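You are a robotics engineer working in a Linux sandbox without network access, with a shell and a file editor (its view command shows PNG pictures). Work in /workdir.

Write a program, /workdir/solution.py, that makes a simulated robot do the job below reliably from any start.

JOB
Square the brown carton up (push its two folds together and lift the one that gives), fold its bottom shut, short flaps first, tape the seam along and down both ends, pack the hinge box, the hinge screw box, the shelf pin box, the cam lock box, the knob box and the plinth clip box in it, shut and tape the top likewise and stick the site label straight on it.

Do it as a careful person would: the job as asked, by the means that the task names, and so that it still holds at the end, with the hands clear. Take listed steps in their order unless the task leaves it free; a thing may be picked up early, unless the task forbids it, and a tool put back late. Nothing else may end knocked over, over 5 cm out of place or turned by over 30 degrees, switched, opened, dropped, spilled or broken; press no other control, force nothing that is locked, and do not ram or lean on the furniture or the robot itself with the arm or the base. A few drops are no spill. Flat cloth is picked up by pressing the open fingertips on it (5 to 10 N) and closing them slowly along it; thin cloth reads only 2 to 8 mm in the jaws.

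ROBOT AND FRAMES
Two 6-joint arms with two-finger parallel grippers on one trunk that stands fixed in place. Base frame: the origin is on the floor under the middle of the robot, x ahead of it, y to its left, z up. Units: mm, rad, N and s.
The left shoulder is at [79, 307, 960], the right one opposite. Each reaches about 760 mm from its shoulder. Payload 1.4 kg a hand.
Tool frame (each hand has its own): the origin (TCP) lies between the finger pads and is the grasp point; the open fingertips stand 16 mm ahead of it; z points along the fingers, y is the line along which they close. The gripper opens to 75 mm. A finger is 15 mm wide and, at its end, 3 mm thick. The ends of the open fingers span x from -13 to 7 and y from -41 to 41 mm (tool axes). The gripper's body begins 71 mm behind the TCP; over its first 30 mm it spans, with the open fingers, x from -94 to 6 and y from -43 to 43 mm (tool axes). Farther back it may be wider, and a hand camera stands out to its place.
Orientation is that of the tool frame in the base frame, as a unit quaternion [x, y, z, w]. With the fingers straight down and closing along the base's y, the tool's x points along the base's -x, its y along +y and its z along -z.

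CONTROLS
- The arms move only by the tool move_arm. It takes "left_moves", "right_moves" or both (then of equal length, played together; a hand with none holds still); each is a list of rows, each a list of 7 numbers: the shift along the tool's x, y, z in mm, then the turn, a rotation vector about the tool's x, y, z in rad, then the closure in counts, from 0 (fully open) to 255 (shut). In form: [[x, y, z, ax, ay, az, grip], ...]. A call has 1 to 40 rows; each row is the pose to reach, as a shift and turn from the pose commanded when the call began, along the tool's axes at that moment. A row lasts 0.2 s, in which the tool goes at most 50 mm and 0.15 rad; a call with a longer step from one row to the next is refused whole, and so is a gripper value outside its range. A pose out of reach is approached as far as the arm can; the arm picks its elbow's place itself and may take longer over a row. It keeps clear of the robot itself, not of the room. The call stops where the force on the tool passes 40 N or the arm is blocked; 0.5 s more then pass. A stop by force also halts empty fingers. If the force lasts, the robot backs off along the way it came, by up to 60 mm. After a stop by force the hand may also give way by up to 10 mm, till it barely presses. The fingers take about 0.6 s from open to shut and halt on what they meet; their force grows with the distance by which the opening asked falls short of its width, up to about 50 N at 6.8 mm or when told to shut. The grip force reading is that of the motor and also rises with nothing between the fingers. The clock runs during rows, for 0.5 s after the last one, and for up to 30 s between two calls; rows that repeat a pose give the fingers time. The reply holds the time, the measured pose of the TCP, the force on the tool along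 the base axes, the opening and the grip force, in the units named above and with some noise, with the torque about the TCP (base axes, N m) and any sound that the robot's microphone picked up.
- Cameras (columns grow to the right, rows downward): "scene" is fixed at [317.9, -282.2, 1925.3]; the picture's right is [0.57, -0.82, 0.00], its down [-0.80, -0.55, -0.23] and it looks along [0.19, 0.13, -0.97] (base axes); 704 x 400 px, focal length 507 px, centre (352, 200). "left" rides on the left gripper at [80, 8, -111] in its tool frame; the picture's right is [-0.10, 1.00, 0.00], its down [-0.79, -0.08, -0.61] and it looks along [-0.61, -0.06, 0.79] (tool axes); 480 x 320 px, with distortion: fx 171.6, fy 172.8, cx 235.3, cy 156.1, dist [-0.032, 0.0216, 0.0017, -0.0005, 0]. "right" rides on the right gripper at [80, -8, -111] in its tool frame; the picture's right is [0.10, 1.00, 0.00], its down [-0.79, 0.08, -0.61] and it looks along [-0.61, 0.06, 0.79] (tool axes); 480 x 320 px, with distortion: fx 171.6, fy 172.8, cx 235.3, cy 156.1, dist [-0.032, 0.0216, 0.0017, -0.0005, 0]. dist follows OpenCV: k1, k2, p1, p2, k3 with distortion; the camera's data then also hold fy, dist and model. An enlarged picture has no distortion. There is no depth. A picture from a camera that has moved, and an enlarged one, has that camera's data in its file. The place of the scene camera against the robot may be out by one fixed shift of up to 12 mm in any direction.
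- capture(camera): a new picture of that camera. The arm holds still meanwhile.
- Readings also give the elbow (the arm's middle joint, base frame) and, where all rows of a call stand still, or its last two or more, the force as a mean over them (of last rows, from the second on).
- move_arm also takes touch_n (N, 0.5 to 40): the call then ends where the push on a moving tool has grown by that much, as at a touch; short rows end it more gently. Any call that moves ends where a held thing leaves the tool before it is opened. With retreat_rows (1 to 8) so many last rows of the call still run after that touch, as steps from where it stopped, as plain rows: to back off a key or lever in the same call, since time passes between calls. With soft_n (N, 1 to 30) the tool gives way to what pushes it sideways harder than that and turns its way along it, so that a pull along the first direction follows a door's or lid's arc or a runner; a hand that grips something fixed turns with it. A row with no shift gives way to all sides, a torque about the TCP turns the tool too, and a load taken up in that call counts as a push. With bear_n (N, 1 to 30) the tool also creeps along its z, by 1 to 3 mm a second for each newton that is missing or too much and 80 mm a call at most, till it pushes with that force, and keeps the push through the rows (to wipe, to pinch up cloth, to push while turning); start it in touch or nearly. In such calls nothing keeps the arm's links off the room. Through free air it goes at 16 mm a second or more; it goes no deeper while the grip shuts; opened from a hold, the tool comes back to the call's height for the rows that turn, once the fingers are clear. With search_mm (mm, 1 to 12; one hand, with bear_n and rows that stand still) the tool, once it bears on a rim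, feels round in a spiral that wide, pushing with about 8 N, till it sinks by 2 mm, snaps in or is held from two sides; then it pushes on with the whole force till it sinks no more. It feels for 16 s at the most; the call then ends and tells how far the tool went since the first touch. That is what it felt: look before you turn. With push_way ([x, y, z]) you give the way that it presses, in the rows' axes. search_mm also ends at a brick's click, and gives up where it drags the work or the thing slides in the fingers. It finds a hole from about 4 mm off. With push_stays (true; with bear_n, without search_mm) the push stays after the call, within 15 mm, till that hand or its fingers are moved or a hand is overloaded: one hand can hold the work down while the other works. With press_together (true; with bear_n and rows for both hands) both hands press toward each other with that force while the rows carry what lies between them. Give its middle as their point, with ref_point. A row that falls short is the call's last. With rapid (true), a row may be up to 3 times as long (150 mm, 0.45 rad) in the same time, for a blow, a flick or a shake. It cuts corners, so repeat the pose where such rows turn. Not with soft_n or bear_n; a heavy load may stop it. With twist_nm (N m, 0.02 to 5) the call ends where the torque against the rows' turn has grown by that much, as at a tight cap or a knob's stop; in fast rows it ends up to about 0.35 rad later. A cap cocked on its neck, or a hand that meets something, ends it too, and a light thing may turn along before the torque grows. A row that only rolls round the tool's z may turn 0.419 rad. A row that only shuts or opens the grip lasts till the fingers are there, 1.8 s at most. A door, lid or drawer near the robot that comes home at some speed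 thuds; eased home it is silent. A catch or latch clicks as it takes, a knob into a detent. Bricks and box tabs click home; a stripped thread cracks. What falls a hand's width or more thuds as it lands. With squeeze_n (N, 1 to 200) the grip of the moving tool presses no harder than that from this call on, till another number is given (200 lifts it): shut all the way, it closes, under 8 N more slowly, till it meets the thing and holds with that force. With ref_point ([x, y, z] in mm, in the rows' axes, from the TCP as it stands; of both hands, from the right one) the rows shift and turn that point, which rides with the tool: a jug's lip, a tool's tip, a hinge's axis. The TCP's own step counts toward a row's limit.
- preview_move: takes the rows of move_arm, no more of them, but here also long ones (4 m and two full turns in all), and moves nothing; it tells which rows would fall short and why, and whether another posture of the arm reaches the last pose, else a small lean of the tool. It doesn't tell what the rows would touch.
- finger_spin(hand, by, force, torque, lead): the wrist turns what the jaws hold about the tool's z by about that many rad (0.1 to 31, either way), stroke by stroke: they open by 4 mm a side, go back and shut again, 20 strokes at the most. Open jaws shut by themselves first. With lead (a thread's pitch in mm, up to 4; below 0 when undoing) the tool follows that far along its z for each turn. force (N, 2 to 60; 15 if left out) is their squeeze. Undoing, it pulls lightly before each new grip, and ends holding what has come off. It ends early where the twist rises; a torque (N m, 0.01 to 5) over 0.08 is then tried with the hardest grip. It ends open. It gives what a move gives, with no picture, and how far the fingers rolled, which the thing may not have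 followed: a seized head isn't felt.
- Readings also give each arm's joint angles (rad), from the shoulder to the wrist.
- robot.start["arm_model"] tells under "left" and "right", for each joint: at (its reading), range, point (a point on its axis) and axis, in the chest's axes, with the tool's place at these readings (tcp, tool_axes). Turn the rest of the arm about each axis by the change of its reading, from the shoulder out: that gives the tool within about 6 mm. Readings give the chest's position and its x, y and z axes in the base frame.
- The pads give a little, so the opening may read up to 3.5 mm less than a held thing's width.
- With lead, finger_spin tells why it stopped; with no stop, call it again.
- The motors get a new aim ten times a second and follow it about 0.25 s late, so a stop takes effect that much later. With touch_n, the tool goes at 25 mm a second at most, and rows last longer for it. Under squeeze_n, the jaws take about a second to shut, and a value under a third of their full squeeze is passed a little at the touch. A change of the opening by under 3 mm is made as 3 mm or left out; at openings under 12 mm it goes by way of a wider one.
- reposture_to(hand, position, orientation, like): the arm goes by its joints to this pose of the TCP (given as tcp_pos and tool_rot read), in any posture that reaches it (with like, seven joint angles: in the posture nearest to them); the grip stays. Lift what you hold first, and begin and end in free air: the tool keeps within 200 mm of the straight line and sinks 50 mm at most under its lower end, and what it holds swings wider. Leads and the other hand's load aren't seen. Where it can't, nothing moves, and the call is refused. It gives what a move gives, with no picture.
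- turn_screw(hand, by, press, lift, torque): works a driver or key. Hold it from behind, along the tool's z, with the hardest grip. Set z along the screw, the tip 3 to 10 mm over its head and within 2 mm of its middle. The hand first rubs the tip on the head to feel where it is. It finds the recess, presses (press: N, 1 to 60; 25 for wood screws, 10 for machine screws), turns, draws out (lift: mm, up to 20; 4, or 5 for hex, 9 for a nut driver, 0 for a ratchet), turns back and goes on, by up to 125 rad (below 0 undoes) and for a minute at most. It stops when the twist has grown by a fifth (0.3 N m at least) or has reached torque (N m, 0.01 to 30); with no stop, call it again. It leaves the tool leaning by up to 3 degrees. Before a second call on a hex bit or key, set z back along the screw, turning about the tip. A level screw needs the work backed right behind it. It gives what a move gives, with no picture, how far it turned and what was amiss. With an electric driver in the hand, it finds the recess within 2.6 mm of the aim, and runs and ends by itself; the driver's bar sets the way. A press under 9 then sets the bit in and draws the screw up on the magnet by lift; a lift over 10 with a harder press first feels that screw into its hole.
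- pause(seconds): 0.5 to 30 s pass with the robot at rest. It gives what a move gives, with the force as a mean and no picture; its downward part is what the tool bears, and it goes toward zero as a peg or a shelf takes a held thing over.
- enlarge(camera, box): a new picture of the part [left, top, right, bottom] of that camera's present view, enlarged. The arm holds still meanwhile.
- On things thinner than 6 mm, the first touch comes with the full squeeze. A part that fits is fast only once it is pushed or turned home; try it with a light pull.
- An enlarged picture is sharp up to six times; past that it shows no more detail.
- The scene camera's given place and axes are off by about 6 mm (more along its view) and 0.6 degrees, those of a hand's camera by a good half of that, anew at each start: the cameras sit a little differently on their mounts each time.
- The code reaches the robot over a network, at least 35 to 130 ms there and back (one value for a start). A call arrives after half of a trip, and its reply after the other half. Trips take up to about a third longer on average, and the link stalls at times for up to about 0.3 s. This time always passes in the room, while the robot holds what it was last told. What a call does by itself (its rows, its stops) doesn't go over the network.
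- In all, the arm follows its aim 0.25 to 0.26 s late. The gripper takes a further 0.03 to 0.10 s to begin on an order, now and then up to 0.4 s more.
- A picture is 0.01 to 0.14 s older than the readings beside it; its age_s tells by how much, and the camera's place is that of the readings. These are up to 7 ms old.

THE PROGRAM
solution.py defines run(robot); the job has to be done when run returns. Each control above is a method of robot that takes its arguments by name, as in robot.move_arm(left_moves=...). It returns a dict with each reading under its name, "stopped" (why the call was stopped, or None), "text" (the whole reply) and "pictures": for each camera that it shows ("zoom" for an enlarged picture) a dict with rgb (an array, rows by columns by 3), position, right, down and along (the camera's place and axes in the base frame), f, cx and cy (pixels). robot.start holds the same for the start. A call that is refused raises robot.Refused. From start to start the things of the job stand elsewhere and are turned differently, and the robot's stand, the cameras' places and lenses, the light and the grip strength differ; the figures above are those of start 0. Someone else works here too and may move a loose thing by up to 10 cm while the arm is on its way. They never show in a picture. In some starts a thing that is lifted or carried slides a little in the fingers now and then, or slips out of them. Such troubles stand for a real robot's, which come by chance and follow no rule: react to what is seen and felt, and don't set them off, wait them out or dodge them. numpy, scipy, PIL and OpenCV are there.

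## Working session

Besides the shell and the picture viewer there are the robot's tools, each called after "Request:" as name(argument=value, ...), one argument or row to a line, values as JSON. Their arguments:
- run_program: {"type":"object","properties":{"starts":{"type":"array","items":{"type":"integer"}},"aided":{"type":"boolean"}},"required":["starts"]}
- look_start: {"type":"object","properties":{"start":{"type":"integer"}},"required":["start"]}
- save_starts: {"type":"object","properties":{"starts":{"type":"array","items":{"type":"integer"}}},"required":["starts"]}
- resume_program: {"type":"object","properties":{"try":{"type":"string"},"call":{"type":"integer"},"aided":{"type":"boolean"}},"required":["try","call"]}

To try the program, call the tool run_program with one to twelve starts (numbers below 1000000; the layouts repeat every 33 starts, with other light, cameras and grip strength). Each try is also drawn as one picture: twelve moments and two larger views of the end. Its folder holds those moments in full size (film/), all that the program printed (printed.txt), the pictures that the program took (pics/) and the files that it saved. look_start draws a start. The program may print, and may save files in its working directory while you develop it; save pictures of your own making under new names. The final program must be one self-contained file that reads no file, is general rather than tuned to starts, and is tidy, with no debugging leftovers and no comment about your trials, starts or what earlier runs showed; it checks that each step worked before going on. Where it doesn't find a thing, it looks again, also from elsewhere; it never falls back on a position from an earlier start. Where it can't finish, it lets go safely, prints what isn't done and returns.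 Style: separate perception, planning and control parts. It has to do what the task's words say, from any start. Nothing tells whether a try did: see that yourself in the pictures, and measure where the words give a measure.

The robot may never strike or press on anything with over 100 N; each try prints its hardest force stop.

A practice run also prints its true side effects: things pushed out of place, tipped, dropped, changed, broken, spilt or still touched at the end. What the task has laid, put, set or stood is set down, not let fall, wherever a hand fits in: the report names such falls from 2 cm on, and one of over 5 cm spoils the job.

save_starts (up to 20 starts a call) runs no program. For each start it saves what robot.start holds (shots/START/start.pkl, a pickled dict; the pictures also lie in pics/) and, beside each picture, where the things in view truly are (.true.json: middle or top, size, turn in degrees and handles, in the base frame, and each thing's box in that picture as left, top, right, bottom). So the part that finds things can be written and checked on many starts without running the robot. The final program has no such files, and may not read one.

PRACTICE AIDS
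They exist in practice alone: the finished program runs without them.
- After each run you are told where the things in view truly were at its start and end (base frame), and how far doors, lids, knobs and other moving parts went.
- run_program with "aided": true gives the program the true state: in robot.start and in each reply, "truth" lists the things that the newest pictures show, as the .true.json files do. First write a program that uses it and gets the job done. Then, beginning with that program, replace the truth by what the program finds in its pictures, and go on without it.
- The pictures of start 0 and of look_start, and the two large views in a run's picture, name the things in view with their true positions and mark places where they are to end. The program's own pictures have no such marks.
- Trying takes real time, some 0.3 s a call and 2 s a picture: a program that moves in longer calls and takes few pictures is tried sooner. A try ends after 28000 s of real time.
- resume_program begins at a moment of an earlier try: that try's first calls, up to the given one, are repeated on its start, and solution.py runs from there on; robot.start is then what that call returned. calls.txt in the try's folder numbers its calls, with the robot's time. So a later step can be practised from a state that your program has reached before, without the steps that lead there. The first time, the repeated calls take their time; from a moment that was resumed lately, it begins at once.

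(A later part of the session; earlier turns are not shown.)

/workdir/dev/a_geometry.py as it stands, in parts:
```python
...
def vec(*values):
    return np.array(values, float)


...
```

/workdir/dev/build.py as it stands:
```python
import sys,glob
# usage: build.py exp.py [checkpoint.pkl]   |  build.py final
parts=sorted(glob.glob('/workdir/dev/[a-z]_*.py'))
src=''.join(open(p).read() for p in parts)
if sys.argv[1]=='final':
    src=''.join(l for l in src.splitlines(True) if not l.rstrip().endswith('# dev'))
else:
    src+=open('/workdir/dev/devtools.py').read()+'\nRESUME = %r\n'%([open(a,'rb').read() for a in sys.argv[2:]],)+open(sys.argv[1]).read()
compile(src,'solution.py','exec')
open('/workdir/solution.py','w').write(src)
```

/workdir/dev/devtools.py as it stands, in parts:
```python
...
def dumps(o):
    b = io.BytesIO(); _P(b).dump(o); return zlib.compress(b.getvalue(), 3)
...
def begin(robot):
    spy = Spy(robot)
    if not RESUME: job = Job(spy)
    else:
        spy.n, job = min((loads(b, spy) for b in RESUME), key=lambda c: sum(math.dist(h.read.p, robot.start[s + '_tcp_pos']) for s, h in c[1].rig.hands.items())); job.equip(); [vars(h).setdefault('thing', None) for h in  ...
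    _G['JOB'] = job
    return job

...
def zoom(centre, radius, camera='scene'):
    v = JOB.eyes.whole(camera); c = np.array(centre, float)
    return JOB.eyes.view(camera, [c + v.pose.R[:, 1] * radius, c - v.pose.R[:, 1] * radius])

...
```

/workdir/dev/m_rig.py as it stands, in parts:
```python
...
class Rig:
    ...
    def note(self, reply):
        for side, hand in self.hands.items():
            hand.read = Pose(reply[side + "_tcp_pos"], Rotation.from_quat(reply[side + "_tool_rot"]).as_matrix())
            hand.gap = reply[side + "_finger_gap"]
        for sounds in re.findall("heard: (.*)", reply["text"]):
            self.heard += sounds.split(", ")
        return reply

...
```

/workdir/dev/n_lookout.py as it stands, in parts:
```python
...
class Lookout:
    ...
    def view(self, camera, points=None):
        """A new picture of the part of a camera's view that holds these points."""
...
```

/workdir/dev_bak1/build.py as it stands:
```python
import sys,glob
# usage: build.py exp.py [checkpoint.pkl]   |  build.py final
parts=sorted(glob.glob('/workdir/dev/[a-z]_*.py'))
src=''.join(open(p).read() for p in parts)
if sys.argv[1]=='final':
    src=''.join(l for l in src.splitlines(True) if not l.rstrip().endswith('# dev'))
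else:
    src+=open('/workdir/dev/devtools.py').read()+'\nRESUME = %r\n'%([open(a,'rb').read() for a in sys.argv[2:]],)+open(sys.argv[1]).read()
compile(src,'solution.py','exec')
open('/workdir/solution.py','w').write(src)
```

```bash
cd /workdir && cat dev/e_things.py
```

```text
# ======================================================================================
# Perception: the things of the job
# ======================================================================================

TABLE_HEIGHT = 740.0


class Thing:
    """Something on the table. Its place is a level frame on the table, or None while unknown."""

    colours = ()
    spacing, grid, enough = 4.0, 3.0, 0.45
    turns = np.arange(-48, 49, 8) * DEG
    loose, taken_from, agreement, other_states = True, None, 0.0, ()

    def __init__(self, name, solids=()):
        self.name, self.shape, self.place = name, list(solids), None

    @property
    def home(self):
        return self.taken_from or self.place

    def solids(self):
        """Convex solids, as corners in the frame of its place, that make up what is seen of it."""
        return self.shape

    def corners(self):
        return self.place @ np.vstack(self.solids())

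    def blocks(self):
        corners = np.vstack(self.solids())
        return [Block(self.place, corners.min(0), corners.max(0))]

    def supposed(self, **changes):
        """A copy of it as it would be after these changes."""
        twin = copy.copy(self)
        vars(twin).update(changes)
        return twin

    def evidence(self, view):
        return view.likeness(*self.colours)

    def fit(self, sights, frame):
        def solids_of(values):
            return [Pose.flat(*values[:2], frame.p[2], values[2]) @ solid for solid in self.solids()]
        return fit_shape(sights, solids_of, (*frame.p[:2], frame.yaw), (30, 30, 0.5), spacing=self.spacing)

    def adopt(self, values, height):
        self.place = Pose.flat(*values[:2], height, values[2])

    def sights(self, views):
        return [(view, self.evidence(view)) for view in views]

    def spot(self, views, centre, half, yaws):
        """Search a wide part of the table and take the best match as its rough place; False if there is none."""
        score, place = search_shape(self.sights(views), self.solids(), centre, half, yaws, 1.5 * self.grid)[0]
        self.place = place if score > 0.0 else None
        self.last = round(score, 2)  # dev
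        return self.place is not None

    def locate(self, views, centre, half, yaws):
        """Search the views round a point of the table; True if it was clearly made out there."""
        sights = self.sights(views)
        found = search_shape(sights, self.solids(), centre, half, yaws, self.grid)
        fits = [self.fit(sights, frame) for score, frame in found[:3] if score > 0.05]
        last = [round(float(x), 2) for x in (found[0][0], *[fit.agreement for fit in fits])]; was = self.place  # dev
        fits = [fit for fit in fits if fit.agreement > self.enough and fit.spread[:2].max() < 2.0]
        if fits:
            best = max(fits, key=lambda fit: fit.agreement)
            self.agreement = best.agreement
            self.adopt(best.values, centre[2])
        seen(self, was, views, last, fits)  # dev
        return bool(fits)


class Box(Thing):
    """A small printed box with rounded edges; x lies along its length."""

    KINDS = (("hinge box", "blue", (78, 52, 36)), ("hinge screw box", "red", (70, 46, 32)),
             ("shelf pin box", "yellow", (62, 42, 28)), ("cam lock box", "green", (74, 50, 34)),
             ("knob box", "black", (76, 46, 38)), ("plinth clip box", "orange", (68, 44, 34)))
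    WEIGHT, SQUEEZE = 1.0, 16.0
    turns = np.arange(-90, 90, 15) * DEG

    def __init__(self, name, colour, size):
        super().__init__(name)
        self.colours, self.lookalikes = (colour,), []
        self.length, self.width, self.height = size

    @property
    def other_states(self):
        """It may have rolled over."""
        return [self.supposed(width=self.height, height=self.width)]

    def solids(self):
        half = vec(self.length, self.width, self.height) / 2 - 0.75
        return [cuboid(-half, half) + EZ * self.height / 2]

    def evidence(self, view):
        """Its colour, with the gaps that its print leaves filled."""
        colour = super().evidence(view)
        for corners in self.lookalikes:
            fill_hull(colour, view.project(corners), 0.0)
        filled = np.zeros_like(colour)
        for outline in cv2.findContours((colour > 0.6).astype(np.uint8), cv2.RETR_EXTERNAL, cv2.CHAIN_APPROX_SIMPLE)[0]:
            middle, radius = cv2.minEnclosingCircle(outline)
            if radius * view.mm_per_pixel(view.at_height(middle, TABLE_HEIGHT + 30)) < 70:
                fill_hull(filled, outline[:, 0], 0.8)
        return np.maximum(colour, filled)

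    def ends(self):
        """Its place, and the same turned end for end."""
        return self.place, self.place @ Pose.flat(0, 0, 0, math.pi)

    def load(self, place):
        """The box as the load of a hand in whose tool frame it has this place."""
        radius = self.height / 2 + 3
        centres = np.array(list(itertools.product((-1, 0, 1), (-1, 1), [0]))) * (vec(self.length, self.width, 0) / 2 - 14)
        return Load(placed(place, balls_at(centres + EZ * self.height / 2, radius)), self.WEIGHT, place @ (EZ * self.height / 2))

    def missing_from(self, view):
        """True if its place is open to view and it isn't there."""
        pixels = view.project(plane_grid(self.place.moved(EZ * self.height), (self.length / 2.5, self.width / 2.5), 4))
        seen = sample(view.hidden, pixels, 1.0) < 0.5
        return seen.mean() > 0.3 and sample(self.evidence(view), pixels)[seen].mean() < 0.45


class Carton(Thing):
    """The carton. In its own frame y runs along the seam and z toward the end being worked on.

    While it lies, that end faces the robot. Its spread is the angle between its walls, and its
    flaps are the angles of the left, right, near and far flap of that end.
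    """

    HALF_LENGTH, HALF_WIDTH, HALF_HEIGHT, FLAP = 122.0, 87.0, 51.0, 85.0
    LEFT, RIGHT, NEAR, FAR = range(4)
    STILL_FLAT = 10 * DEG
    contents = ()
    colours = ("brown",)
    spacing, grid = 8.0, 5.0

    def __init__(self):
        super().__init__("carton")
        self.lying, self.other_end_shut = True, False
        self.spread, self.flaps = 2 * DEG, np.zeros(4)
        self.doubt = np.full(5, 0.01)

    def depth(self):
        """From the middle of its walls to its other end."""
        return self.HALF_HEIGHT + (2 if self.other_end_shut else self.FLAP)

    def middle(self):
        """Its own frame, in that of its place."""
        if self.lying:
            return Pose((0, 0, 4 + 85 * math.sin(self.spread)), turn(EY, -math.pi / 2))
        return Pose((0, 0, self.depth()))

    def base(self):
        """While it lies: the frame under the middle of the wall that rests on the table."""
        return self.place.stepped((0, 85 * math.cos(self.spread), 0))

    def opened(self, spread, shift):
        """While it lies: how it would be with another spread, and shifted to the right."""
        return self.supposed(spread=spread, place=self.base().stepped((0, -shift - 85 * math.cos(spread), 0)))

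    def laid_down(self, edge):
        """How it would lie with its shut end away from the robot and the end of its lowest flap at this frame."""
        return self.supposed(lying=True, other_end_shut=True, spread=math.pi - self.spread, flaps=np.zeros(4),
                             place=edge.stepped((self.FLAP + self.HALF_HEIGHT, 0, 0)))

    def top(self):
        """While it stands: the frame at the middle of the long flaps' creases."""
        return self.place.stepped((0, 0, self.depth() + self.HALF_HEIGHT))

    def crease(self, flap):
        """While it stands: the frame at the middle of a flap's crease, turned like its wall."""
        across, along = self.spans()
        x, y, _ = (along, -along, -across, across)[flap]
        short = flap in (self.LEFT, self.RIGHT)
        return self.top() @ Pose.flat(x, y, -4 * short, (self.spread - math.pi / 2) * short)

    def taped_faces(self):
        """For the top and each end wall: a frame on the line that the tape has to cover, and half its length."""
        ends = {side: (self.top() @ Pose.aimed((0, sign * self.HALF_LENGTH, -19), sign * EY, EX), 13)
                for side, sign in zip(SIDES, (1, -1))}
        return {"top": (self.top(), 112), **ends}

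    def spans(self):
        """From its middle to the far wall and to the left wall."""
        sine = math.sin(self.spread)
        return vec(2 + 84 * sine, -85 * math.cos(self.spread), 0), EY * (120 + sine)

    def panels(self):
        """Each wall with its two flaps: their frames in that of its place, and two corners of each."""
        across, along = self.spans()
        for centre, half, height, flap in zip((along, -along, -across, across), (across, -across, along, -along),
                                              (47, 47, 51, 51), self.flaps):
            wall, width = self.middle() @ Pose.aimed(centre, EZ, half), np.linalg.norm(half)
            leaf = (3 - width, -2, 0), (width - 3, 2, self.FLAP)
            yield wall, (-width, -2, -height), (width, 2, height)
            yield wall @ Pose((0, 0, height), turn(EX, flap)), *leaf
            yield wall @ Pose((0, 0, -height), turn(EX, math.pi / (1 + self.other_end_shut))), *leaf

    def solids(self):
        return [frame @ cuboid(low, high) for frame, low, high in self.panels()]

    def blocks(self):
        """Its panels; till it is shut, also its flaps where they would be had they sprung up again."""
        panels = list(self.panels())
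        if self.flaps.min() < 80 * DEG and self.flaps.max() > 20 * DEG:
            panels += list(self.supposed(flaps=np.zeros(4)).panels())[1::3]
        return [Block(self.place @ frame, low, high) for frame, low, high in panels]

    def screens(self, eye, point):
        """The corners of each panel that may hide a point from an eye."""
        frames = [(self.place @ frame, cuboid(low, high)) for frame, low, high in self.panels()]
        return [frame @ corners for frame, corners in frames if np.prod((frame.inv() @ [eye, point])[:, 1]) < 0]

    def balls(self):
        """Small balls all over its board, in the base frame."""
        grids = [self.place @ frame @ list(itertools.product(np.linspace(low[0], high[0], 7), [0], np.linspace(low[2], high[2], 3)))
                 for frame, low, high in self.panels()]
        return balls_at(np.vstack(grids), 3.0)

    def fit(self, sights, frame):
        def solids_of(values):
            place = Pose.flat(*values[:2], frame.p[2], values[2])
            return [place @ solid for solid in self.supposed(spread=values[3], flaps=values[4:]).solids()]
        return fit_shape(sights, solids_of, (*frame.p[:2], frame.yaw, self.spread, *self.flaps),
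                         (30, 30, 0.3, *self.doubt), (20, 12, 6, 3), self.spacing)

    def adopt(self, values, height):
        super().adopt(values, height)
        self.spread, self.flaps = values[3], values[4:]


class Gun(Thing):
    """The tape gun, lying on its side; x runs from its handle to its head."""

    MIDDLE_HEIGHT, HANDLE_Y = 30.0, -20.0
    ROLL, ROLL_RADIUS, ROLLER = vec(31.5, 5, 30), 53.0, vec(136, -55.5, 30)
    WEIGHT, BALANCE, SQUEEZE = 4.6, vec(10, 0, 30), 200.0
    width = 22.0
    colours = ("scarlet", "amber")
    spacing, grid = 6.0, 4.0

    def __init__(self):
        roll = np.vstack([ring(self.ROLL_RADIUS, 24) + self.ROLL + EZ * z for z in (-24, 24.5)])
        super().__init__("tape gun", [roll, cuboid((-156, -31, 18), (-31, -9, 45))])

    @classmethod
    def load(cls, place):
        """The gun as the load of a hand in whose tool frame it has this place."""
        balls = [balls_at(ring(26, 6) + cls.ROLL, 33), balls_at([cls.ROLLER + EZ * z for z in (-16, 0, 16)], 14),
                 [(100, -35, 22, 20)], balls_at([(x, cls.HANDLE_Y, 30) for x in range(-50, -150, -30)], 18)]
        return Load(placed(place, np.vstack(balls)), cls.WEIGHT, place @ cls.BALANCE)

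    def blocks(self):
        return [Block(self.place, (-158, -32, 0), (-20, 0, 46)), Block(self.place, (-20, -45, 0), (82, 57, 58)),
                Block(self.place, (80, -70, 0), (150, -20, 58))]


class Label(Thing):
    """The site label on its feeder; x runs along it, away from its free end."""

    LENGTH, WIDTH, HEIGHT = 114.0, 76.0, 75.0
    FEEDER = (-34, -61, 0), (86, 61, 75)
    PINCH, FREE_LENGTH, SQUEEZE = vec(-39, 0, 75), 94.0, 25.0
    width, enough = 0.5, 0.5

    def __init__(self):
        super().__init__("site label", [cuboid((-57, -38, self.HEIGHT), (57, 38, self.HEIGHT + 0.3))])

    def evidence(self, view):
        """White paper, with its print filled in."""
        red, blue, light = view.tone
        paper = ramp(light, -0.45, 0.15) * ramp(np.hypot(red, blue), 0.25, 0.15)
        size = 2 * round(3.0 / view.mm_per_pixel(view.at_height(view.size / 2, 800))) + 1
        return cv2.morphologyEx(paper.astype(np.float32), cv2.MORPH_CLOSE, np.ones((min(size, 21),) * 2, np.uint8))

    def blocks(self):
        return [Block(self.place, (-57, -38, 70), (0, 38, 76))]

    @staticmethod
    def droop(pitch):
        """The slope (degrees) at which it hangs from fingers of this pitch."""
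        return pitch + 14 * math.cos(pitch * DEG)

    def hanging(self, place, pitch):
        """How it looks when it hangs from the fingers."""
        slope = Pose(self.PINCH, turn(EY, self.droop(pitch) * DEG))
        return self.supposed(place=place, enough=0.35, shape=[slope @ cuboid((-17, -38, 0), (self.FREE_LENGTH, 38, 0.3))])

    def load(self, place):
        """The label as the load of a hand in whose tool frame it has this place."""
        centres = [self.PINCH + (x, y, -x / 2) for x in (20, 60) for y in (-20, 20)]
        return Load(placed(place, balls_at(centres, 28)), 0.01)


class Card(Thing):
    """The leaning instruction card, known by its brown drawings; x points to its back."""

    LEAN = Pose((0, 0, 0), turn(EY, 27 * DEG))
    DRAWINGS = ((148, 226), (49, 234), (-52, 237), (-151, 239), (148, 142), (49, 145), (-52, 135), (100, 53), (-102, 49))
    grid = 4.0

    def __init__(self):
        disc = Pose.aimed((0, 0, 0), EX, EY) @ ring(28)
        super().__init__("instruction card", [self.LEAN @ (disc + (0, y, z)) for y, z in self.DRAWINGS])

    def evidence(self, view):
        red, blue, _ = view.tone
        return (ramp(red, 0.02, 0.06) * ramp(blue, -0.03, -0.09)).astype(np.float32)

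    def blocks(self):
        return [Block(self.place @ self.LEAN, (-5, -215, 0), (60, 215, 302))]


def taped_share(view, face, half_length):
    """The share of a face's middle line that differs from the board on both sides of it; None if it isn't seen."""
    pixels = view.project(plane_grid(face, (50, half_length), 2))
    seen = sample(view.hidden, pixels, 1.0).max(1) < 0.5
    tone = np.array([sample(part.astype(np.float32), pixels) for part in view.tone])[:, seen]
    middle, *sides = (tone[..., band].mean(-1) for band in (slice(21, 30), slice(0, 6), slice(45, 51)))
    contrast = np.min([np.linalg.norm(middle - side, axis=0) for side in sides], 0)
    if seen.any(): log('   tape', view.camera, round(seen.mean(), 2), I(100 * np.percentile(contrast, (0, 20, 50, 100))))  # dev
    return np.mean(contrast > 0.1) if seen.mean() > 0.6 else None


def table_colour(views, height):
    """The colour of the table: the commonest light grey where the work lies."""
    colours = []
    for view in views:
        pixels = view.project(plane_grid(Pose((500, -170, height)), (130, 420), 6))
        colours.append(sample(view.rgb, pixels)[sample(view.hidden, pixels, 1.0) < 0.1].astype(float))
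    colours = np.vstack(colours)
    return np.median(colours[(np.ptp(colours, axis=1) < 0.27 * colours.max(1)) & (colours.max(1) > 60)], 0)


def table_edge(views, height, things):
    """The x of the table's near edge: the line, near the nearest thing, at which plain table ends in most views."""
    nearest = min(thing.corners()[:, 0].min() + 35 * isinstance(thing, Carton) for thing in things)
    points = plane_grid(Pose((nearest - 45, -150, height)), (55, 450), 2)
    steps = np.zeros(points.shape[1])
    for view in views:
        pixels, hidden = view.project(points), view.hidden.copy()
        for thing in things:
            fill_hull(hidden, view.project(thing.corners()))
        red, blue, light = tone = np.array([sample(part.astype(np.float32), pixels) for part in view.tone])
        plain = ndimage.minimum_filter1d(sample(hidden, pixels, 1.0) < 0.1, 9, axis=1)
        plain &= np.roll((np.hypot(red, blue) < 0.08) & (np.abs(light) < 0.4), -5, axis=1)
        change = np.sum(np.clip(ndimage.gaussian_filter1d(tone, 1.0, axis=2, order=1), -0.03, 0.03) * plain, 1)
        steps += np.sqrt(np.linalg.norm(change, axis=0))
    return points[0, np.argmax(steps), 0]


class World:
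    """What is known of the table and the things on it."""

    STAND = (Block(Pose(), (-70, -410, 800), (170, 410, 892)), Block(Pose(), (-70, -35, 800), (0, 35, 1800)),
             Block(Pose(), (5, 245, 870), (115, 355, 990)), Block(Pose(), (5, -355, 870), (115, -245, 990)))

    def __init__(self):
        self.height, self.edge = TABLE_HEIGHT, 170.0
        self.carton, self.gun, self.label, self.card = Carton(), Gun(), Label(), Card()
        self.boxes = [Box(*kind) for kind in Box.KINDS]
        self.surveyed = False

    def things(self):
        things = (self.carton, self.gun, self.label, self.card, *self.boxes)
        return [thing for thing in things if thing.place and thing.loose]

    def loose_boxes(self):
        return [box for box in self.boxes if box.loose]

    def blocks(self, *without):
        """Everything that the arms have to keep clear of; before the survey, all that might be there."""
        table, names = Pose((0, 0, self.height)), [thing.name for thing in without]
        blocks = [Block(table, (170, -1100, -60), (1100, 700, 0 if self.surveyed else 95)), *self.STAND]
        if self.label.place:
            blocks += [Block(self.label.home, *Label.FEEDER)]
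        if not self.card.place:
            blocks += [Block(table, (580, -600, 0), (1000, 150, 280))]
        return blocks + [block for thing in self.things() if thing.name not in names for block in thing.blocks()]
```

```bash
cd /workdir && sed -n '/^class FarFlap/,/^class LayDown/p' dev/g_moves.py; grep -h "heard\|roller\|checkpoint 09\|checkpoint 1[09]\|TROUBLE" runs/073_start0/log.txt | cut -c1-150 | sed -n '1,75p'
```

```text
class FarFlap(Manoeuvre):
    """The left hand pinches the end of the far flap and creases it; the frame lies on the crease."""

    side, choices = "left", dict(pitch=(12, 20, 4, 28))
    inward, end = -1, 38

    def at(self, angle, opening=SHUT, down=0.0, out=0.0):
        pose = tilted((0, 0, 0), EY, angle * self.inward) @ facing((0, 97 + out, 68), -90, self.pitch)
        return self.step(pose, opening, -EZ * down, NO_FORCE)

    def bending(self, start, end):
        return [self.at(angle, down=10) for angle in np.linspace(start, end, 7)]

    def outline(self):
        return [self.at(self.start, 40, out=60), self.at(self.start, down=10), self.at(80, down=10),
                self.at(self.end, 20, out=60)]


class NearFlap(FarFlap):
    """The same for the near flap, with the hand level so that its heel passes the creased far flap."""

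    choices = dict(pitch=(1, 5))
    inward, end = 1, 72


class Clasp(Manoeuvre):
    """The open right hand comes down on the long flaps, one fingertip on each."""

    choices = dict(pitch=(90, 84, 78, 72), roll=(90, -90), along=(-45, -70))

    def at(self, up, force=0.0, opening=OPEN):
        pose = facing((min(up, 48) / 6, self.along, up + 2), 0, self.pitch - up / 10, self.roll, part=TIP)
        return self.step(pose, opening, -EZ * force)

    def outline(self):
        return [self.at(100), self.at(48), self.at(0, 19, 45)]


class Press(Manoeuvre):
    """The left hand presses both long flaps shut."""

    side = "left"

    def at(self, up, force=0.0):
        return self.step(facing((0, 72, up + 2), -75, 20, part=TIP_CORNER), 40, -EZ * force, TIP_CORNER)

    def outline(self):
        return [self.at(40), self.at(0), self.at(0, 18)]


class Steady(Manoeuvre):
    """Astride the far edge of the shut flaps, the open left hand holds the carton still."""

    side, choices = "left", dict(heading=(-105, -113, -98), pitch=(12, 6, 20))
    CORNER = vec(7, -OPEN / 2, 16)

    def at(self, up, force=0.0):
        pose = facing((64 + min(up, 11), 75, up + 2), self.heading, self.pitch, -60, part=self.CORNER)
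        return self.step(pose, OPEN, -EZ * force, self.CORNER)

    def entry(self):
        press = Press(self.frame)
        return [press.at(0, 5), press.at(25), self.step(facing((60, 90, 52), -85, 15, part=TIP_CORNER), OPEN),
                self.at(60), self.at(10), self.at(0), self.at(0, 18)]

    def outline(self):
        return [self.at(0, 18)]


class Stroke(Manoeuvre):
    """The gun's roller goes up the right wall, along the seam and down the left wall."""

    WALL_PUSH, TOP_PUSH = 5.3, 7.0
    # Rows of the roller's y and z, and the slope at which the handle rises ahead of it.
    RISING = ((-132, -45, 82), (-132, -45, 82), (-132, -33, 82), (-132, -20, 82), (-132, -8, 82))
    FIRST_CORNER = ((-136, 0, 82), (-134, 22, 80), (-110, 22, 76))
    FIRST_HALF = ((-110, 12, 76), (-108, 12, 76), (-85, 12, 74), (-55, 12, 72), (-25, 12, 71), (4, 12, 70))
    SECOND_HALF = ((4, 12, 70), (30, 12, 63), (58, 12, 54), (82, 12, 46), (100, 12, 42), (112, 12, 42))
    LAST_CORNER = ((119, 22, 42), (146, 17, 42), (146, -12, 42))
    SINKING = ((133, -12, 42), (133, -14, 42), (133, -25, 42), (133, -35, 41), (133, -44, 40))
    CUTTING = ((145, -50, 58), (158, -60, 58))
    LEAVING = ((160, -30, 50), (160, 50, 50), (0, 70, 70))

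    def load(self):
        return Gun.load(self.grasp.inv())

    def at(self, y, z, slope, force=NO_FORCE, trim=NO_FORCE):
        gun = Pose.aimed(trim + (0, y, z), -EX, (0, -cos(slope), -sin(slope))).stepped(-Gun.ROLLER)
        return self.step(gun @ self.grasp, SHUT, force, self.grasp.inv() @ Gun.ROLLER)

    def roller(self, tool):
        return self.frame.inv() @ tool @ self.grasp.inv() @ Gun.ROLLER

    def outline(self):
        rows = self.FIRST_CORNER[1], *self.SECOND_HALF[::2], self.LAST_CORNER[1], self.CUTTING[-1]
        return [self.at(-170, -45, 82), self.at(*self.RISING[0], EY * self.WALL_PUSH),
                self.at(*self.SINKING[-1], -EY * self.WALL_PUSH), *(self.at(*row) for row in rows)]


class LayDown(Manoeuvre):
== checkpoint 09 call 169 t295 -> seal
   roller (-132, -45, 82) arms 191 1,3,2 trim 0,0,0 push [ 0.2  5.  -0.6]
   roller (-132, -45, 82) arms 191 0,0,2 trim 0,0,-1 push [ 0.6  5.2 -0.8]
   roller (-132, -33, 82) arms 188 -1,2,-5 trim 0,0,-2 push [-1.   5.4  1. ]
   roller (-132, -20, 82) arms 182 -3,3,-4 trim 0,0,1 push [-0.3  5.3  0.7]
   roller (-132, -8, 82) arms 178 -1,3,-2 trim 2,0,3 push [-0.3  5.3  0.8]
   roller (-110, 12, 76) arms 160 4,-3,5 trim 0,0,0 push [ 0.1  0.  -7.4]
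   roller (-108, 12, 76) arms 158 1,-3,1 trim -2,2,0 push [-1.   0.4 -6.1]
   roller (-85, 12, 74) arms 137 -3,-5,0 trim -2,3,0 push [-0.2  0.7 -6.4]
   roller (-55, 12, 72) arms 106 -2,-4,0 trim -1,6,0 push [-0.2  0.9 -6.4]
   roller (-25, 12, 71) arms 74 -1,-2,0 trim 0,8,0 push [-0.3  0.9 -6.3]
   roller (4, 12, 70) arms 44 -1,0,0 trim 1,9,0 push [ 0.2  0.8 -6.8]
   roller (4, 12, 70) arms 75 -2,-2,0 trim 0,0,0 push [ 0.7  0.2 -7.4]
   roller (30, 12, 63) arms 59 -1,-6,-1 trim 1,1,0 push [-0.3  0.7 -6.4]
   roller (58, 12, 54) arms 46 -3,-2,-1 trim 1,4,0 push [ 0.4  0.4 -6.9]
   roller (82, 12, 46) arms 43 -1,-1,-1 trim 3,5,0 push [ 0.4  0.5 -7. ]
   roller (100, 12, 42) arms 46 -2,-2,0 trim 3,5,0 push [ 0.7  0.4 -6.9]
   roller (112, 12, 42) arms 45 -1,-3,0 trim 4,6,0 push [-0.2  1.1 -6.6]
   roller (133, -12, 42) arms 54 -6,-10,4 trim 0,0,0 push [ 0.9 -4.9 -0.8]
   roller (133, -14, 42) arms 51 -2,-7,3 trim 3,0,-2 push [ 1.6 -5.7 -1.3]
   roller (133, -25, 42) arms 48 1,-4,3 trim 4,0,-3 push [ 2.3 -6.4 -2. ]
   roller (133, -35, 41) arms 46 3,0,-2 trim 3,0,-5 push [ 0.9 -6.  -1.1]
   roller (133, -44, 40) arms 39 2,0,-2 trim 2,0,-4 push [-0.  -5.4 -0.3]
TROUBLE 246 tape is missing on the carton's left face
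   !! 278 heard: rip
   roller (-132, -45, 82) arms 190 1,4,3 trim 0,0,0 push [ 0.3  4.9 -0.9]
   roller (-132, -45, 82) arms 191 1,0,2 trim 0,0,-1 push [-0.1  5.2 -0.5]
   roller (-132, -33, 82) arms 187 0,2,-4 trim -1,0,-2 push [-1.2  5.3  0.8]
   !! 281 heard: rip
   roller (-132, -20, 82) arms 183 0,1,-2 trim -1,0,0 push [-1.2  5.3  0.7]
   !! 282 heard: rip
   roller (-132, -8, 82) arms 180 0,2,0 trim -1,0,1 push [-1.   5.3  0.5]
   !! 284 heard: rip
   roller (-110, 12, 76) arms 159 -2,-1,0 trim 0,0,0 push [ 0.7 -0.  -7.3]
   roller (-108, 12, 76) arms 158 -1,-2,0 trim 1,0,0 push [ 0.6  0.1 -7.3]
   !! 286 heard: rip
   roller (-85, 12, 74) arms 141 0,-8,0 trim 1,1,0 push [ 0.3  0.7 -6.7]
   !! 287 heard: rip
   roller (-55, 12, 72) arms 107 0,-4,0 trim 2,5,0 push [-0.1  0.9 -6.4]
   !! 288 heard: rip
   roller (-25, 12, 71) arms 75 0,-2,0 trim 2,7,0 push [-0.   0.9 -6.5]
   !! 289 heard: rip
   roller (4, 12, 70) arms 45 0,0,0 trim 2,8,0 push [-0.1  0.9 -6.5]
   roller (4, 12, 70) arms 75 0,-2,0 trim 0,0,0 push [ 0.1  0.3 -6.9]
   !! 292 heard: rip
   roller (30, 12, 63) arms 58 -2,-4,0 trim 0,1,0 push [ 0.3  0.4 -7.1]
   !! 293 heard: rip
   roller (58, 12, 54) arms 44 -3,-3,0 trim 1,3,0 push [ 0.6  0.3 -7.2]
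   !! 294 heard: rip
   roller (82, 12, 46) arms 41 -2,0,0 trim 3,4,0 push [ 1.4 -0.2 -7.7]
   !! 295 heard: rip
   roller (100, 12, 42) arms 43 -1,-1,0 trim 4,4,0 push [ 0.7  0.2 -7.3]
   roller (112, 12, 42) arms 44 0,-1,0 trim 4,5,0 push [ 0.   0.7 -6.9]
   !! 298 heard: rip
   roller (133, -12, 42) arms 53 -6,-9,3 trim 0,0,0 push [ 0.8 -5.  -0.7]
   roller (133, -14, 42) arms 49 -1,-5,2 trim 3,0,-2 push [ 1.4 -5.7 -1.3]
   !! 300 heard: rip
   roller (133, -25, 42) arms 45 3,-2,2 trim 3,0,-3 push [ 1.1 -5.9 -1.5]
   roller (133, -35, 41) arms 46 4,0,0 trim 2,0,-4 push [-0.7 -5.  -0.6]
   !! 302 heard: rip
   roller (133, -44, 40) arms 46 1,0,0 trim -1,0,-4 push [ 0.1 -5.5 -0.8]
   !! 303 heard: snap
TROUBLE 323 tape is missing on the carton's right face
   roller (-132, -45, 82) arms 190 0,4,1 trim 0,0,0 push [ 0.2  5.  -0.7]
   roller (-132, -45, 82) arms 190 1,1,1 trim 0,0,-1 push [-0.1  5.2 -0.3]
   roller (-132, -33, 82) arms 186 -1,2,-5 trim 0,0,-1 push [-1.   5.4  1. ]
   roller (-132, -20, 82) arms 183 1,1,-1 trim 0,0,1 push [-1.3  5.4  1.1]
   roller (-132, -8, 82) arms 179 -1,3,-1 trim 0,0,2 push [-0.9  5.3  0.8]
   roller (-110, 12, 76) arms 159 -1,-2,2 trim 0,0,0 push [ 0.7 -0.1 -7.6]
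   roller (-108, 12, 76) arms 158 0,-3,0 trim 0,1,0 push [ 0.2  0.2 -7. ]
   roller (-85, 12, 74) arms 139 -2,-7,0 trim 0,2,0 push [ 0.2  0.6 -6.6]
   roller (-55, 12, 72) arms 106 0,-4,0 trim 1,5,0 push [-0.1  0.9 -6.4]
   roller (-25, 12, 71) arms 74 0,-2,0 trim 1,8,0 push [-0.   0.9 -6.5]
   roller (4, 12, 70) arms 44 0,-1,0 trim 2,9,0 push [ 0.2  0.8 -6.8]
   roller (4, 12, 70) arms 76 -1,-2,0 trim 0,0,0 push [ 0.2  0.4 -6.9]
```

```bash
cd /workdir; for d in runs/0[5-7]*_start*; do awk -v d=$d '/plan Steady/{if(s!="")print d,s; s="";n=0} /roller/{s=s".";n++; if(n==5||n==11||n==17||n==22)s=s"|"} /heard: rip/{s=s"R"} /snap/{s=s"S"} END{if(s!="")print d,s}' $d/log.txt 2>/dev/null; done | tail -60
```

```text
runs/062_start7 R.R..R.R.|R....S.
runs/063_start7 ..R..R.|R..R.R.R.R.|.R.R.R.R.R.|R..R.R..|
runs/064_start7 ..R..R.|R..R.R.R.R.|.R.R.R.R.R.|R..R.R..|S
runs/065_start7 R..S..R.|R..R.R.R.R.|R.R.R.R.R.R.|R..R.R.S.|S
runs/069_start4 R..R..R.|R..R.R.R.R.|.R.R.R.R.R.|R..R..R.|S
runs/069_start6 R...R.R.|R..R.R.R.R.|R.R.R.R.R.R.|R..R..R.|S
runs/071_start4 R..R..R.|R..R.R.R.R.|R.R.R.R.R.R.|R..R..R.|S
runs/073_start0 .....|......|......|.....|
runs/073_start0 R...R.R.|R..R.R.R.R.|.R.R.R.R..|R..R..R.|S
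runs/073_start0 .....|......|......|.....|
runs/073_start1 R...R.R.|R..R.R.R.R.|.R.R.R.R..|R..R...|S
runs/073_start2 R...R.R.|R..R.R.R.R.|.R.R.R..R.|R..R..R.|S
runs/073_start2 R..R..R.|R..R.R.R..|.R.R.R.R.R.|R..R..R.|S
runs/073_start3 R...R.R.|R..R.R.R.R.|.R.R.R.R.R.|R..R..R.|S
runs/073_start3 R..R..R.|R..R.R.R.R.|.R.R.R.R.R.|R..R..R.|S
runs/073_start6 R...R.R.|R..R.R.R.R.|S
runs/073_start6 R...R.R.|R..R.R.R..|S
runs/073_start6 R...R.R.|R..R.R.R.R.|S
runs/073_start6 R...R.R.|R..R.R.R.R.|S
runs/073_start7 R...R.R.|R..R.R.R.R.|RR.R.R.R.R.R.|R..R...|S
runs/073_start8 R...R.R.|R..R.R.R.R.|.R.R.R.R..|R..R..R.|S
runs/073_start8 R..R..R.|R..R.R.R.R.|.R.R.R.R.R.|S
runs/073_start8 R..R..R.|R..R.R.R.R.|.R.R.R.R.R.|R..R..R.|S
```

```bash
cd /workdir && sed -n '/checkpoint 09/,/checkpoint 10/p' runs/073_start0/log.txt | grep -v "roller\|heard: rip" | cut -c1-170; ls runs/073_start0/pics | wc -l; ls runs/073_start0/pics | sed -n '150,156p'; ls runs/073_start0/film
```

```text
== checkpoint 09 call 169 t295 -> seal
plan Clasp(78 90 -45) 1.00 NearFlap(1) 1.00
[174]  saw carton by sr [0.37, 0.75, 0.75, 0.76] at 472,-292/20 moved -1,0/-0.0 spread 88 flaps 82,86,-2,41
[181]  saw carton by srl [0.36, 0.83, 0.84, 0.83] at 475,-292/20 moved 3,0/0.1 spread 89 flaps 81,85,74,41
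    truth: carton 392,-323,876 yaw -70.0 tilt 90, bbf 42, bw 92, fbf 73, lbf 90, lw 88
[183] clasp | l tip 422,-222,939 lag 17,-19,93 push -1,2,-9 g3.4 | r tip 493,-335,954 lag 14,3,33 push 1,0,-10 g74.9
    truth: carton 391,-323,876 yaw -70.0 tilt 90, bbf 55, bw 92, fbf 76, lbf 90, lw 88, rbf 91
[186] flat | l tip 402,-166,940 lag 0,-1,-9 push -1,2,1 g20.3 | r tip 480,-332,933 lag 25,13,62 push 2,0,-21 g45.9
[189]  saw carton by srl [0.4, 0.82, 0.81, 0.82] at 470,-282/21 moved -4,10/0.7 spread 88 flaps 90,90,89,90
[189]  saw carton by srl [0.37, 0.77, 0.77, 0.77] at 471,-282/21 moved -4,10/0.8 spread 88 flaps 90,90,45,89
[189]  saw carton by srl [0.35, 0.7, 0.7, 0.7] at 470,-282/21 moved -4,10/0.7 spread 88 flaps 90,90,91,45
[189]  saw carton by srl [0.36, 0.66, 0.66, 0.67] at 471,-282/21 moved -4,10/0.8 spread 88 flaps 90,90,45,45
    truth: carton 388,-314,876 yaw -69.0 tilt 90, bbf 83, bw 92, fbf 90, lbf 90, lw 88
[192] pressed | l tip 444,-213,921 lag 70,-92,165 push -1,1,-16 g40.3
   press [ -0.4  76.8 -13.8]
    truth: carton 387,-314,876 yaw -69.0 tilt 90, bbf 90, bw 92, fbf 90, lbf 90, lw 88, rbf 91
plan GunHold(105) 1.00
[197]  saw tape gun by srl [0.55, 0.86, 0.86, 0.86] at 418,-553/58 moved 0,-1/0.5
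[200] lifted | r tip 412,-597,823 lag -7,-6,-21 push 0,0,1 g21.9
plan Stroke() 1.00
[204]  saw carton by sl [0.37, 0.79, 0.78, 0.78] at 470,-282/21 moved 0,0/-0.2 spread 89 flaps 90,90,91,89
plan Steady(-105 12) 1.00
[239]  saw tape gun by sr [0.56, 0.82, 0.82, 0.82] at 429,-552/59 moved 11,1/0.8
[240]  saw carton by s [0.45, 0.78, 0.8, 0.81] at 473,-286/23 moved 3,-4/2.0 spread 92 flaps 90,90,90,90
    truth: carton 392,-326,876 yaw -67.0 tilt 90, bbf 53, bw 89, fbf 53, lbf 90, lw 91
   tape left 1.00 4,6,10,16
TROUBLE 246 tape is missing on the carton's left face
    truth: carton 392,-326,876 yaw -67.0 tilt 90, bbf 53, fbf 53, lbf 90, lw 91, rw 91
[252]  saw carton by sl [0.44, 0.74, 0.75, 0.67] at 472,-287/23 moved 0,-1/0.3 spread 91 flaps 74,39,53,68
[252]  saw carton by sl [0.43, 0.8, 0.81, 0.81] at 472,-287/23 moved -1,-1/0.3 spread 91 flaps 59,78,52,52
plan Clasp(78 90 -45) 1.00
[256]  saw carton by srl [0.4, 0.84, 0.84, 0.84] at 472,-287/23 moved 0,0/0.0 spread 91 flaps 61,78,52,52
[258] flat | l tip 368,-98,1024 lag -1,-1,-10 push -2,1,1 g75.0 | r tip 485,-332,933 lag 29,9,61 push 1,0,-21 g44.6
[261]  saw carton by srl [0.39, 0.79, 0.79, 0.79] at 470,-288/23 moved -1,-1/-0.2 spread 91 flaps 90,90,90,88
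[261]  saw carton by srl [0.36, 0.78, 0.78, 0.78] at 470,-288/23 moved -1,-1/-0.0 spread 91 flaps 89,90,45,88
[261]  saw carton by srl [0.36, 0.69, 0.68, 0.68] at 470,-288/23 moved -2,-1/-0.1 spread 91 flaps 89,90,90,44
[261]  saw carton by srl [0.35, 0.68, 0.67, 0.68] at 470,-288/23 moved -2,-1/-0.1 spread 91 flaps 89,90,45,45
    truth: carton 390,-327,876 yaw -67.0 tilt 90, bbf 82, bw 89, fbf 90, ftf 2, lbf 91, lw 91, rbf 91
[264] pressed | l tip 441,-220,921 lag 68,-94,166 push -1,1,-16 g40.0
   press [ -1.6  76.5 -13.7]
    truth: carton 391,-326,876 yaw -67.0 tilt 90, bbf 90, bw 89, fbf 90, lbf 91, lw 91, rbf 91
plan GunHold(105) 1.00
[269]  saw tape gun by srl [0.56, 0.84, 0.84, 0.84] at 429,-552/59 moved 0,0/-0.2
[272] lifted | r tip 424,-595,823 lag -6,-5,-21 push 0,0,1 g21.9
plan Stroke() 1.00
[276]  saw carton by sl [0.37, 0.8, 0.81, 0.82] at 472,-286/23 moved 2,2/-0.2 spread 93 flaps 90,90,91,87
plan Steady(-105 12) 1.00
   !! 303 heard: snap
[311]  saw tape gun by sr [0.54, 0.83, 0.83, 0.83] at 430,-551/60 moved 1,0/0.8
[312]  saw carton by s [0.37, 0.71, 0.7, 0.73] at 471,-287/23 moved -1,-1/0.1 spread 92 flaps 90,90,90,90
    truth: carton 390,-327,876 yaw -67.0 tilt 90, bbf 90, bw 89, fbf 90, lbf 91, lw 91
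   tape left 1.00 35,37,38,40
   tape right 0.85 1,2,12,36
   tape right 1.00 9,10,10,15
   tape right 0.15 54,56,57,61
TROUBLE 323 tape is missing on the carton's right face
    truth: carton 390,-327,876 yaw -67.0 tilt 90, bbf 90, fbf 90, lbf 91, lw 91, rbf 91, rw 91
[330]  saw carton by srl [0.32, 0.79, 0.8, 0.8] at 471,-287/23 moved 0,0/-0.1 spread 92 flaps 77,60,69,54
[330]  saw carton by srl [0.32, 0.83, 0.83, 0.83] at 471,-287/23 moved -1,0/-0.1 spread 92 flaps 78,61,38,54
plan Clasp(78 90 -45) 1.00
[335]  saw carton by srl [0.32, 0.81, 0.82, 0.82] at 470,-287/22 moved -1,0/-0.2 spread 92 flaps 78,61,69,60
[337] flat | l tip 366,-59,993 lag -3,-1,-8 push 0,1,2 g75.0 | r tip 471,-336,932 lag 19,5,60 push 2,1,-22 g44.3
[340]  saw carton by srl [0.29, 0.7, 0.7, 0.7] at 476,-285/23 moved 6,2/0.2 spread 92 flaps 90,90,90,90
[340]  saw carton by srl [0.28, 0.66, 0.66, 0.62] at 476,-285/23 moved 6,2/0.3 spread 92 flaps 91,90,45,89
[340]  saw carton by srl [0.3, 0.64, 0.65, 0.63] at 476,-285/23 moved 6,2/0.1 spread 92 flaps 90,90,90,53
[340]  saw carton by srl [0.28, 0.66, 0.66, 0.66] at 476,-285/23 moved 6,2/0.3 spread 92 flaps 89,90,45,53
    truth: carton 396,-324,876 yaw -67.0 tilt 90, bbf 90, btf 5, bw 89, fbf 90, ftf -2, lbf 90, lw 91
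[343] pressed | l tip 448,-217,921 lag 70,-93,167 push -2,2,-16 g41.0
   press [ -0.4  76.3 -13.7]
    truth: carton 393,-325,876 yaw -67.0 tilt 90, bbf 90, bw 89, fbf 90, lbf 90, lw 91, rbf 91
plan GunHold(105) 1.00
[348]  saw tape gun by srl [0.56, 0.82, 0.82, 0.82] at 431,-552/60 moved 1,0/0.1
[351] lifted | r tip 426,-596,824 lag -7,-5,-21 push 0,0,1 g21.8
plan Stroke() 1.00
[355]  saw carton by sl [0.24, 0.71, 0.7, 0.72] at 473,-286/22 moved -3,-1/-0.2 spread 93 flaps 89,90,90,89
plan Steady(-105 12) 1.00
[390]  saw tape gun by sr [0.57, 0.86, 0.86, 0.86] at 439,-546/60 moved 8,6/-0.1
[391]  saw carton by s [0.37, 0.74, 0.74, 0.73] at 472,-287/23 moved -2,-1/0.5 spread 92 flaps 90,90,90,90
    truth: carton 391,-326,876 yaw -67.0 tilt 90, bbf 90, bw 89, fbf 90, lbf 91, lw 91
   tape left 0.92 34,36,38,40
   tape right 0.85 2,2,12,39
   tape right 1.00 10,10,10,14
   tape scene 1.00 59,62,64,70
== checkpoint 10 call 402 t660 -> lay_down
460
221_zoom.png
225_zoom.json
225_zoom.png
227_zoom.json
227_zoom.png
228_zoom.json
228_zoom.png
00_0s.png
01_25s.png
02_63s.png
03_109s.png
04_158s.png
05_203s.png
06_287s.png
07_359s.png
08_496s.png
09_616s.png
10_807s.png
11_866s.png
```

```bash
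cd /workdir/dev && sed -n '/^class Grasp/,$p' g_moves.py && sed -n '/^def fit_shape/,$p' d_vision.py && cat > exp/b.py <<'E'
def run(robot):
    job = begin(robot); job.rig.note(robot.start)
    v = job.eyes.view('right'); s = zoom(job.rig.right.at @ vec(-100, 0, 0), 200); l = job.eyes.view('left')
    for k, x in enumerate((v, s, l)): cv2.imwrite(f'peek_{k}.jpg', x.rgb[..., ::-1])
    open('views.pkl', 'wb').write(dumps((job.rig.right.at, [v, s, l])))
E
python3 build.py exp/b.py ../runs/073_start0/cp_09.pkl
```

```text
class Grasp(Manoeuvre):
    """Takes a thing from its place, which is the frame, or sets it down there."""

    rise = 70.0

    def grasp(self):
        """The tool's pose in the frame of the thing's place."""
        raise NotImplementedError

    def at(self, up, opening):
        return Step((self.frame @ self.grasp()).moved(EZ * up), opening)

    def outline(self):
        return [self.at(up, self.opening) for up in (self.rise, 0)]


class GunCarry(Grasp):
    """By the handle from behind, to lay the gun down at a goal."""

    choices, opening = dict(pitch=(75, 65, 55)), 55.0

    def grasp(self):
        return facing((-62 + 0.4 * (75 - self.pitch), Gun.HANDLE_Y, Gun.MIDDLE_HEIGHT), 0, self.pitch)

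    def outline(self):
        return Grasp.outline(self) + Grasp.outline(self.varied(frame=self.goal))


class GunHold(Grasp):
    """By the handle with the hand turned round, as taping needs it."""

    choices, opening = dict(pitch=(105, 112)), 55.0

    def grasp(self):
        return facing((-45, Gun.HANDLE_Y, Gun.MIDDLE_HEIGHT), 180, self.pitch)


class BoxGrasp(Grasp):
    """By the upper part of a box's long sides; if need be leaning and twisted, so that the box turns to fit."""

    choices = dict(pitch=(84, 72, 96, 60, 108, 48, 39), spare=(20, 12), lean=(0, 15, -15), twist=(0, 20, -20))

    @property
    def opening(self):
        return min(OPEN, self.box.width + self.spare + 0.6 * abs(self.twist) + 0.3 * abs(self.lean))

    def grasp(self):
        point = ((self.pitch - 90) / 3.5, 0, max(self.box.height - 9, 24 + 0.3 * abs(self.lean)))
        return facing(point, self.twist, self.pitch, 0, self.lean)


class Stow(Manoeuvre):
    """Lowers a held box to its slot in the carton, whose place is the frame.

    In the far row the box is set down on its near edge, which keeps the wrist clear of the far flap.
    """

    choices = dict(tilt=(0, 7, 14, 21))

    def at(self, up, opening):
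        x, _, z = self.slot.p
        slot = self.slot.swung(vec(4.5, 0, z), EY, -np.interp(z, (7, 40), (12, 3)) * DEG * (x > 0))
        return self.step(slot.moved(EZ * up) @ self.grasp, opening)

    def above(self, opening):
        place = Pose((-5, 0.7 * self.slot.p[1], 212), turn(EY, -self.tilt * DEG) @ self.slot.R)
        return self.step(place @ self.grasp, opening)

    def outline(self):
        return [self.above(SHUT), self.at(45, SHUT), self.at(0, SHUT)]


class LabelGrasp(Grasp):
    """By the faces of the label's free end, which the fingers bend up by the pitch."""

    choices, opening, rise = dict(pitch=(15, 25, 35, 5, 45)), 26.0, 100.0

    def pinching(self, shift):
        return tilted(Label.PINCH + shift, EY, self.pitch) @ facing((0, 0, 0), self.twist, 0, self.roll, part=TIP_CORNER)

    def grasp(self):
        return self.pinching((0, 0, 0))

    def at(self, up, opening, back=0.0):
        return self.step(self.pinching((-back, 0, up + self.pitch / 4 * (opening == SHUT))), opening)

    def outline(self):
        return [self.at(0, self.opening, 35), self.at(0, self.opening, 8), self.at(self.rise, SHUT)]


class LabelLaying(LabelGrasp):
    """Sets the far end of the hanging label on its place, which is the frame, and lowers the rest."""

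    choices = dict(pitch=(25, 35, 45))

    def reach(self, slope, up=0.0):
        """Where the fingers are, from their place on the flat label, when the label rises to them at this slope."""
        length = Label.FREE_LENGTH - np.interp(slope, (10, 30), (3, 0))
        return vec(Label.FREE_LENGTH - length * cos(slope), 0, length * sin(slope) + up)

    def hover(self):
        return self.reach(Label.droop(self.pitch), 30)

    def lowering(self):
        return [self.step(self.pinching(self.reach(slope)), SHUT) for slope in np.linspace(Label.droop(self.pitch), 10, 5)]

    def leaving(self):
        return [self.step(self.pinching(self.reach(10, up) - EX * back), 12) for back, up in ((0, 0), (32, 0), (45, 30))]

    def outline(self):
        return [self.step(self.pinching(self.hover()), SHUT), *self.leaving()]


class Dab(Manoeuvre):
    """The right fingertips press the label on, from its middle outward; the frame lies on the label."""

    choices = dict(pitch=(80, 70, 60), roll=(90, -90))

    def at(self, across, along, up, force=0.0):
        return self.step(facing((across, along, up + 2), 0, self.pitch, self.roll, part=TIP), SHUT, -EZ * force)

    def dabs(self):
        spots = [(across, sign * along) for along in (7, 21, 35, 49) for sign in (1, -1) for across in (20, -20)]
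        return [self.at(*spot, up, force) for spot in spots for up, force in ((12, 0), (0, 7), (0, 7), (0, 7), (12, 0), (12, 0))]

    def outline(self):
        return [self.at(0, 0, 45), *(self.at(across, along, 0, 7) for across in (20, -20) for along in (49, -49))]
def fit_shape(sights, solids_of, values, leeway, reaches=(10, 5, 3), spacing=8.0):
    """Adjust a shape's values till its outline lies on the evidence in each (view, evidence) pair.

    The fit tells the share of the visible outline that agrees, and how well each value is known.
    """
    start = values = np.array(values, float)
    leeway = np.array(leeway, float)
    for reach in reaches:
        solids = solids_of(values)
        marks = [Marks(view, evidence, solids, reach, spacing) for view, evidence in sights]

        def misses(trial):
            corners = np.vstack(solids_of(trial))
            return np.concatenate([mark.misses(corners) for mark in marks])

        missed = misses(values)
        slopes = np.column_stack([misses(values + nudge) - missed for nudge in np.diag(leeway) / 100]) * 100
        step, knowledge = robust_step(slopes, missed, (values - start) / leeway, max(1.0, reach / 4))
        values = values + step * leeway
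    agreeing = np.sum(np.abs(misses(values)) < 2.5) / max(sum(len(mark.strong) for mark in marks), 12)
    return Fit(values, agreeing, np.sqrt(np.diag(np.linalg.inv(knowledge))) * leeway)


def robust_step(slopes, misses, strays, tolerance):
    """The step that removes the misses, outliers aside, and keeps the values near their prior."""
    step = np.zeros(len(strays))
    for widening in (4, 2, 1, 1):
        weights = 0.25 / (1 + ((misses + slopes @ step) / (tolerance * widening)) ** 2)
        knowledge = slopes.T @ (slopes * weights[:, None]) + np.eye(len(step))
        step = -np.linalg.solve(knowledge, slopes.T @ (weights * misses) + strays)
    return step, knowledge
```

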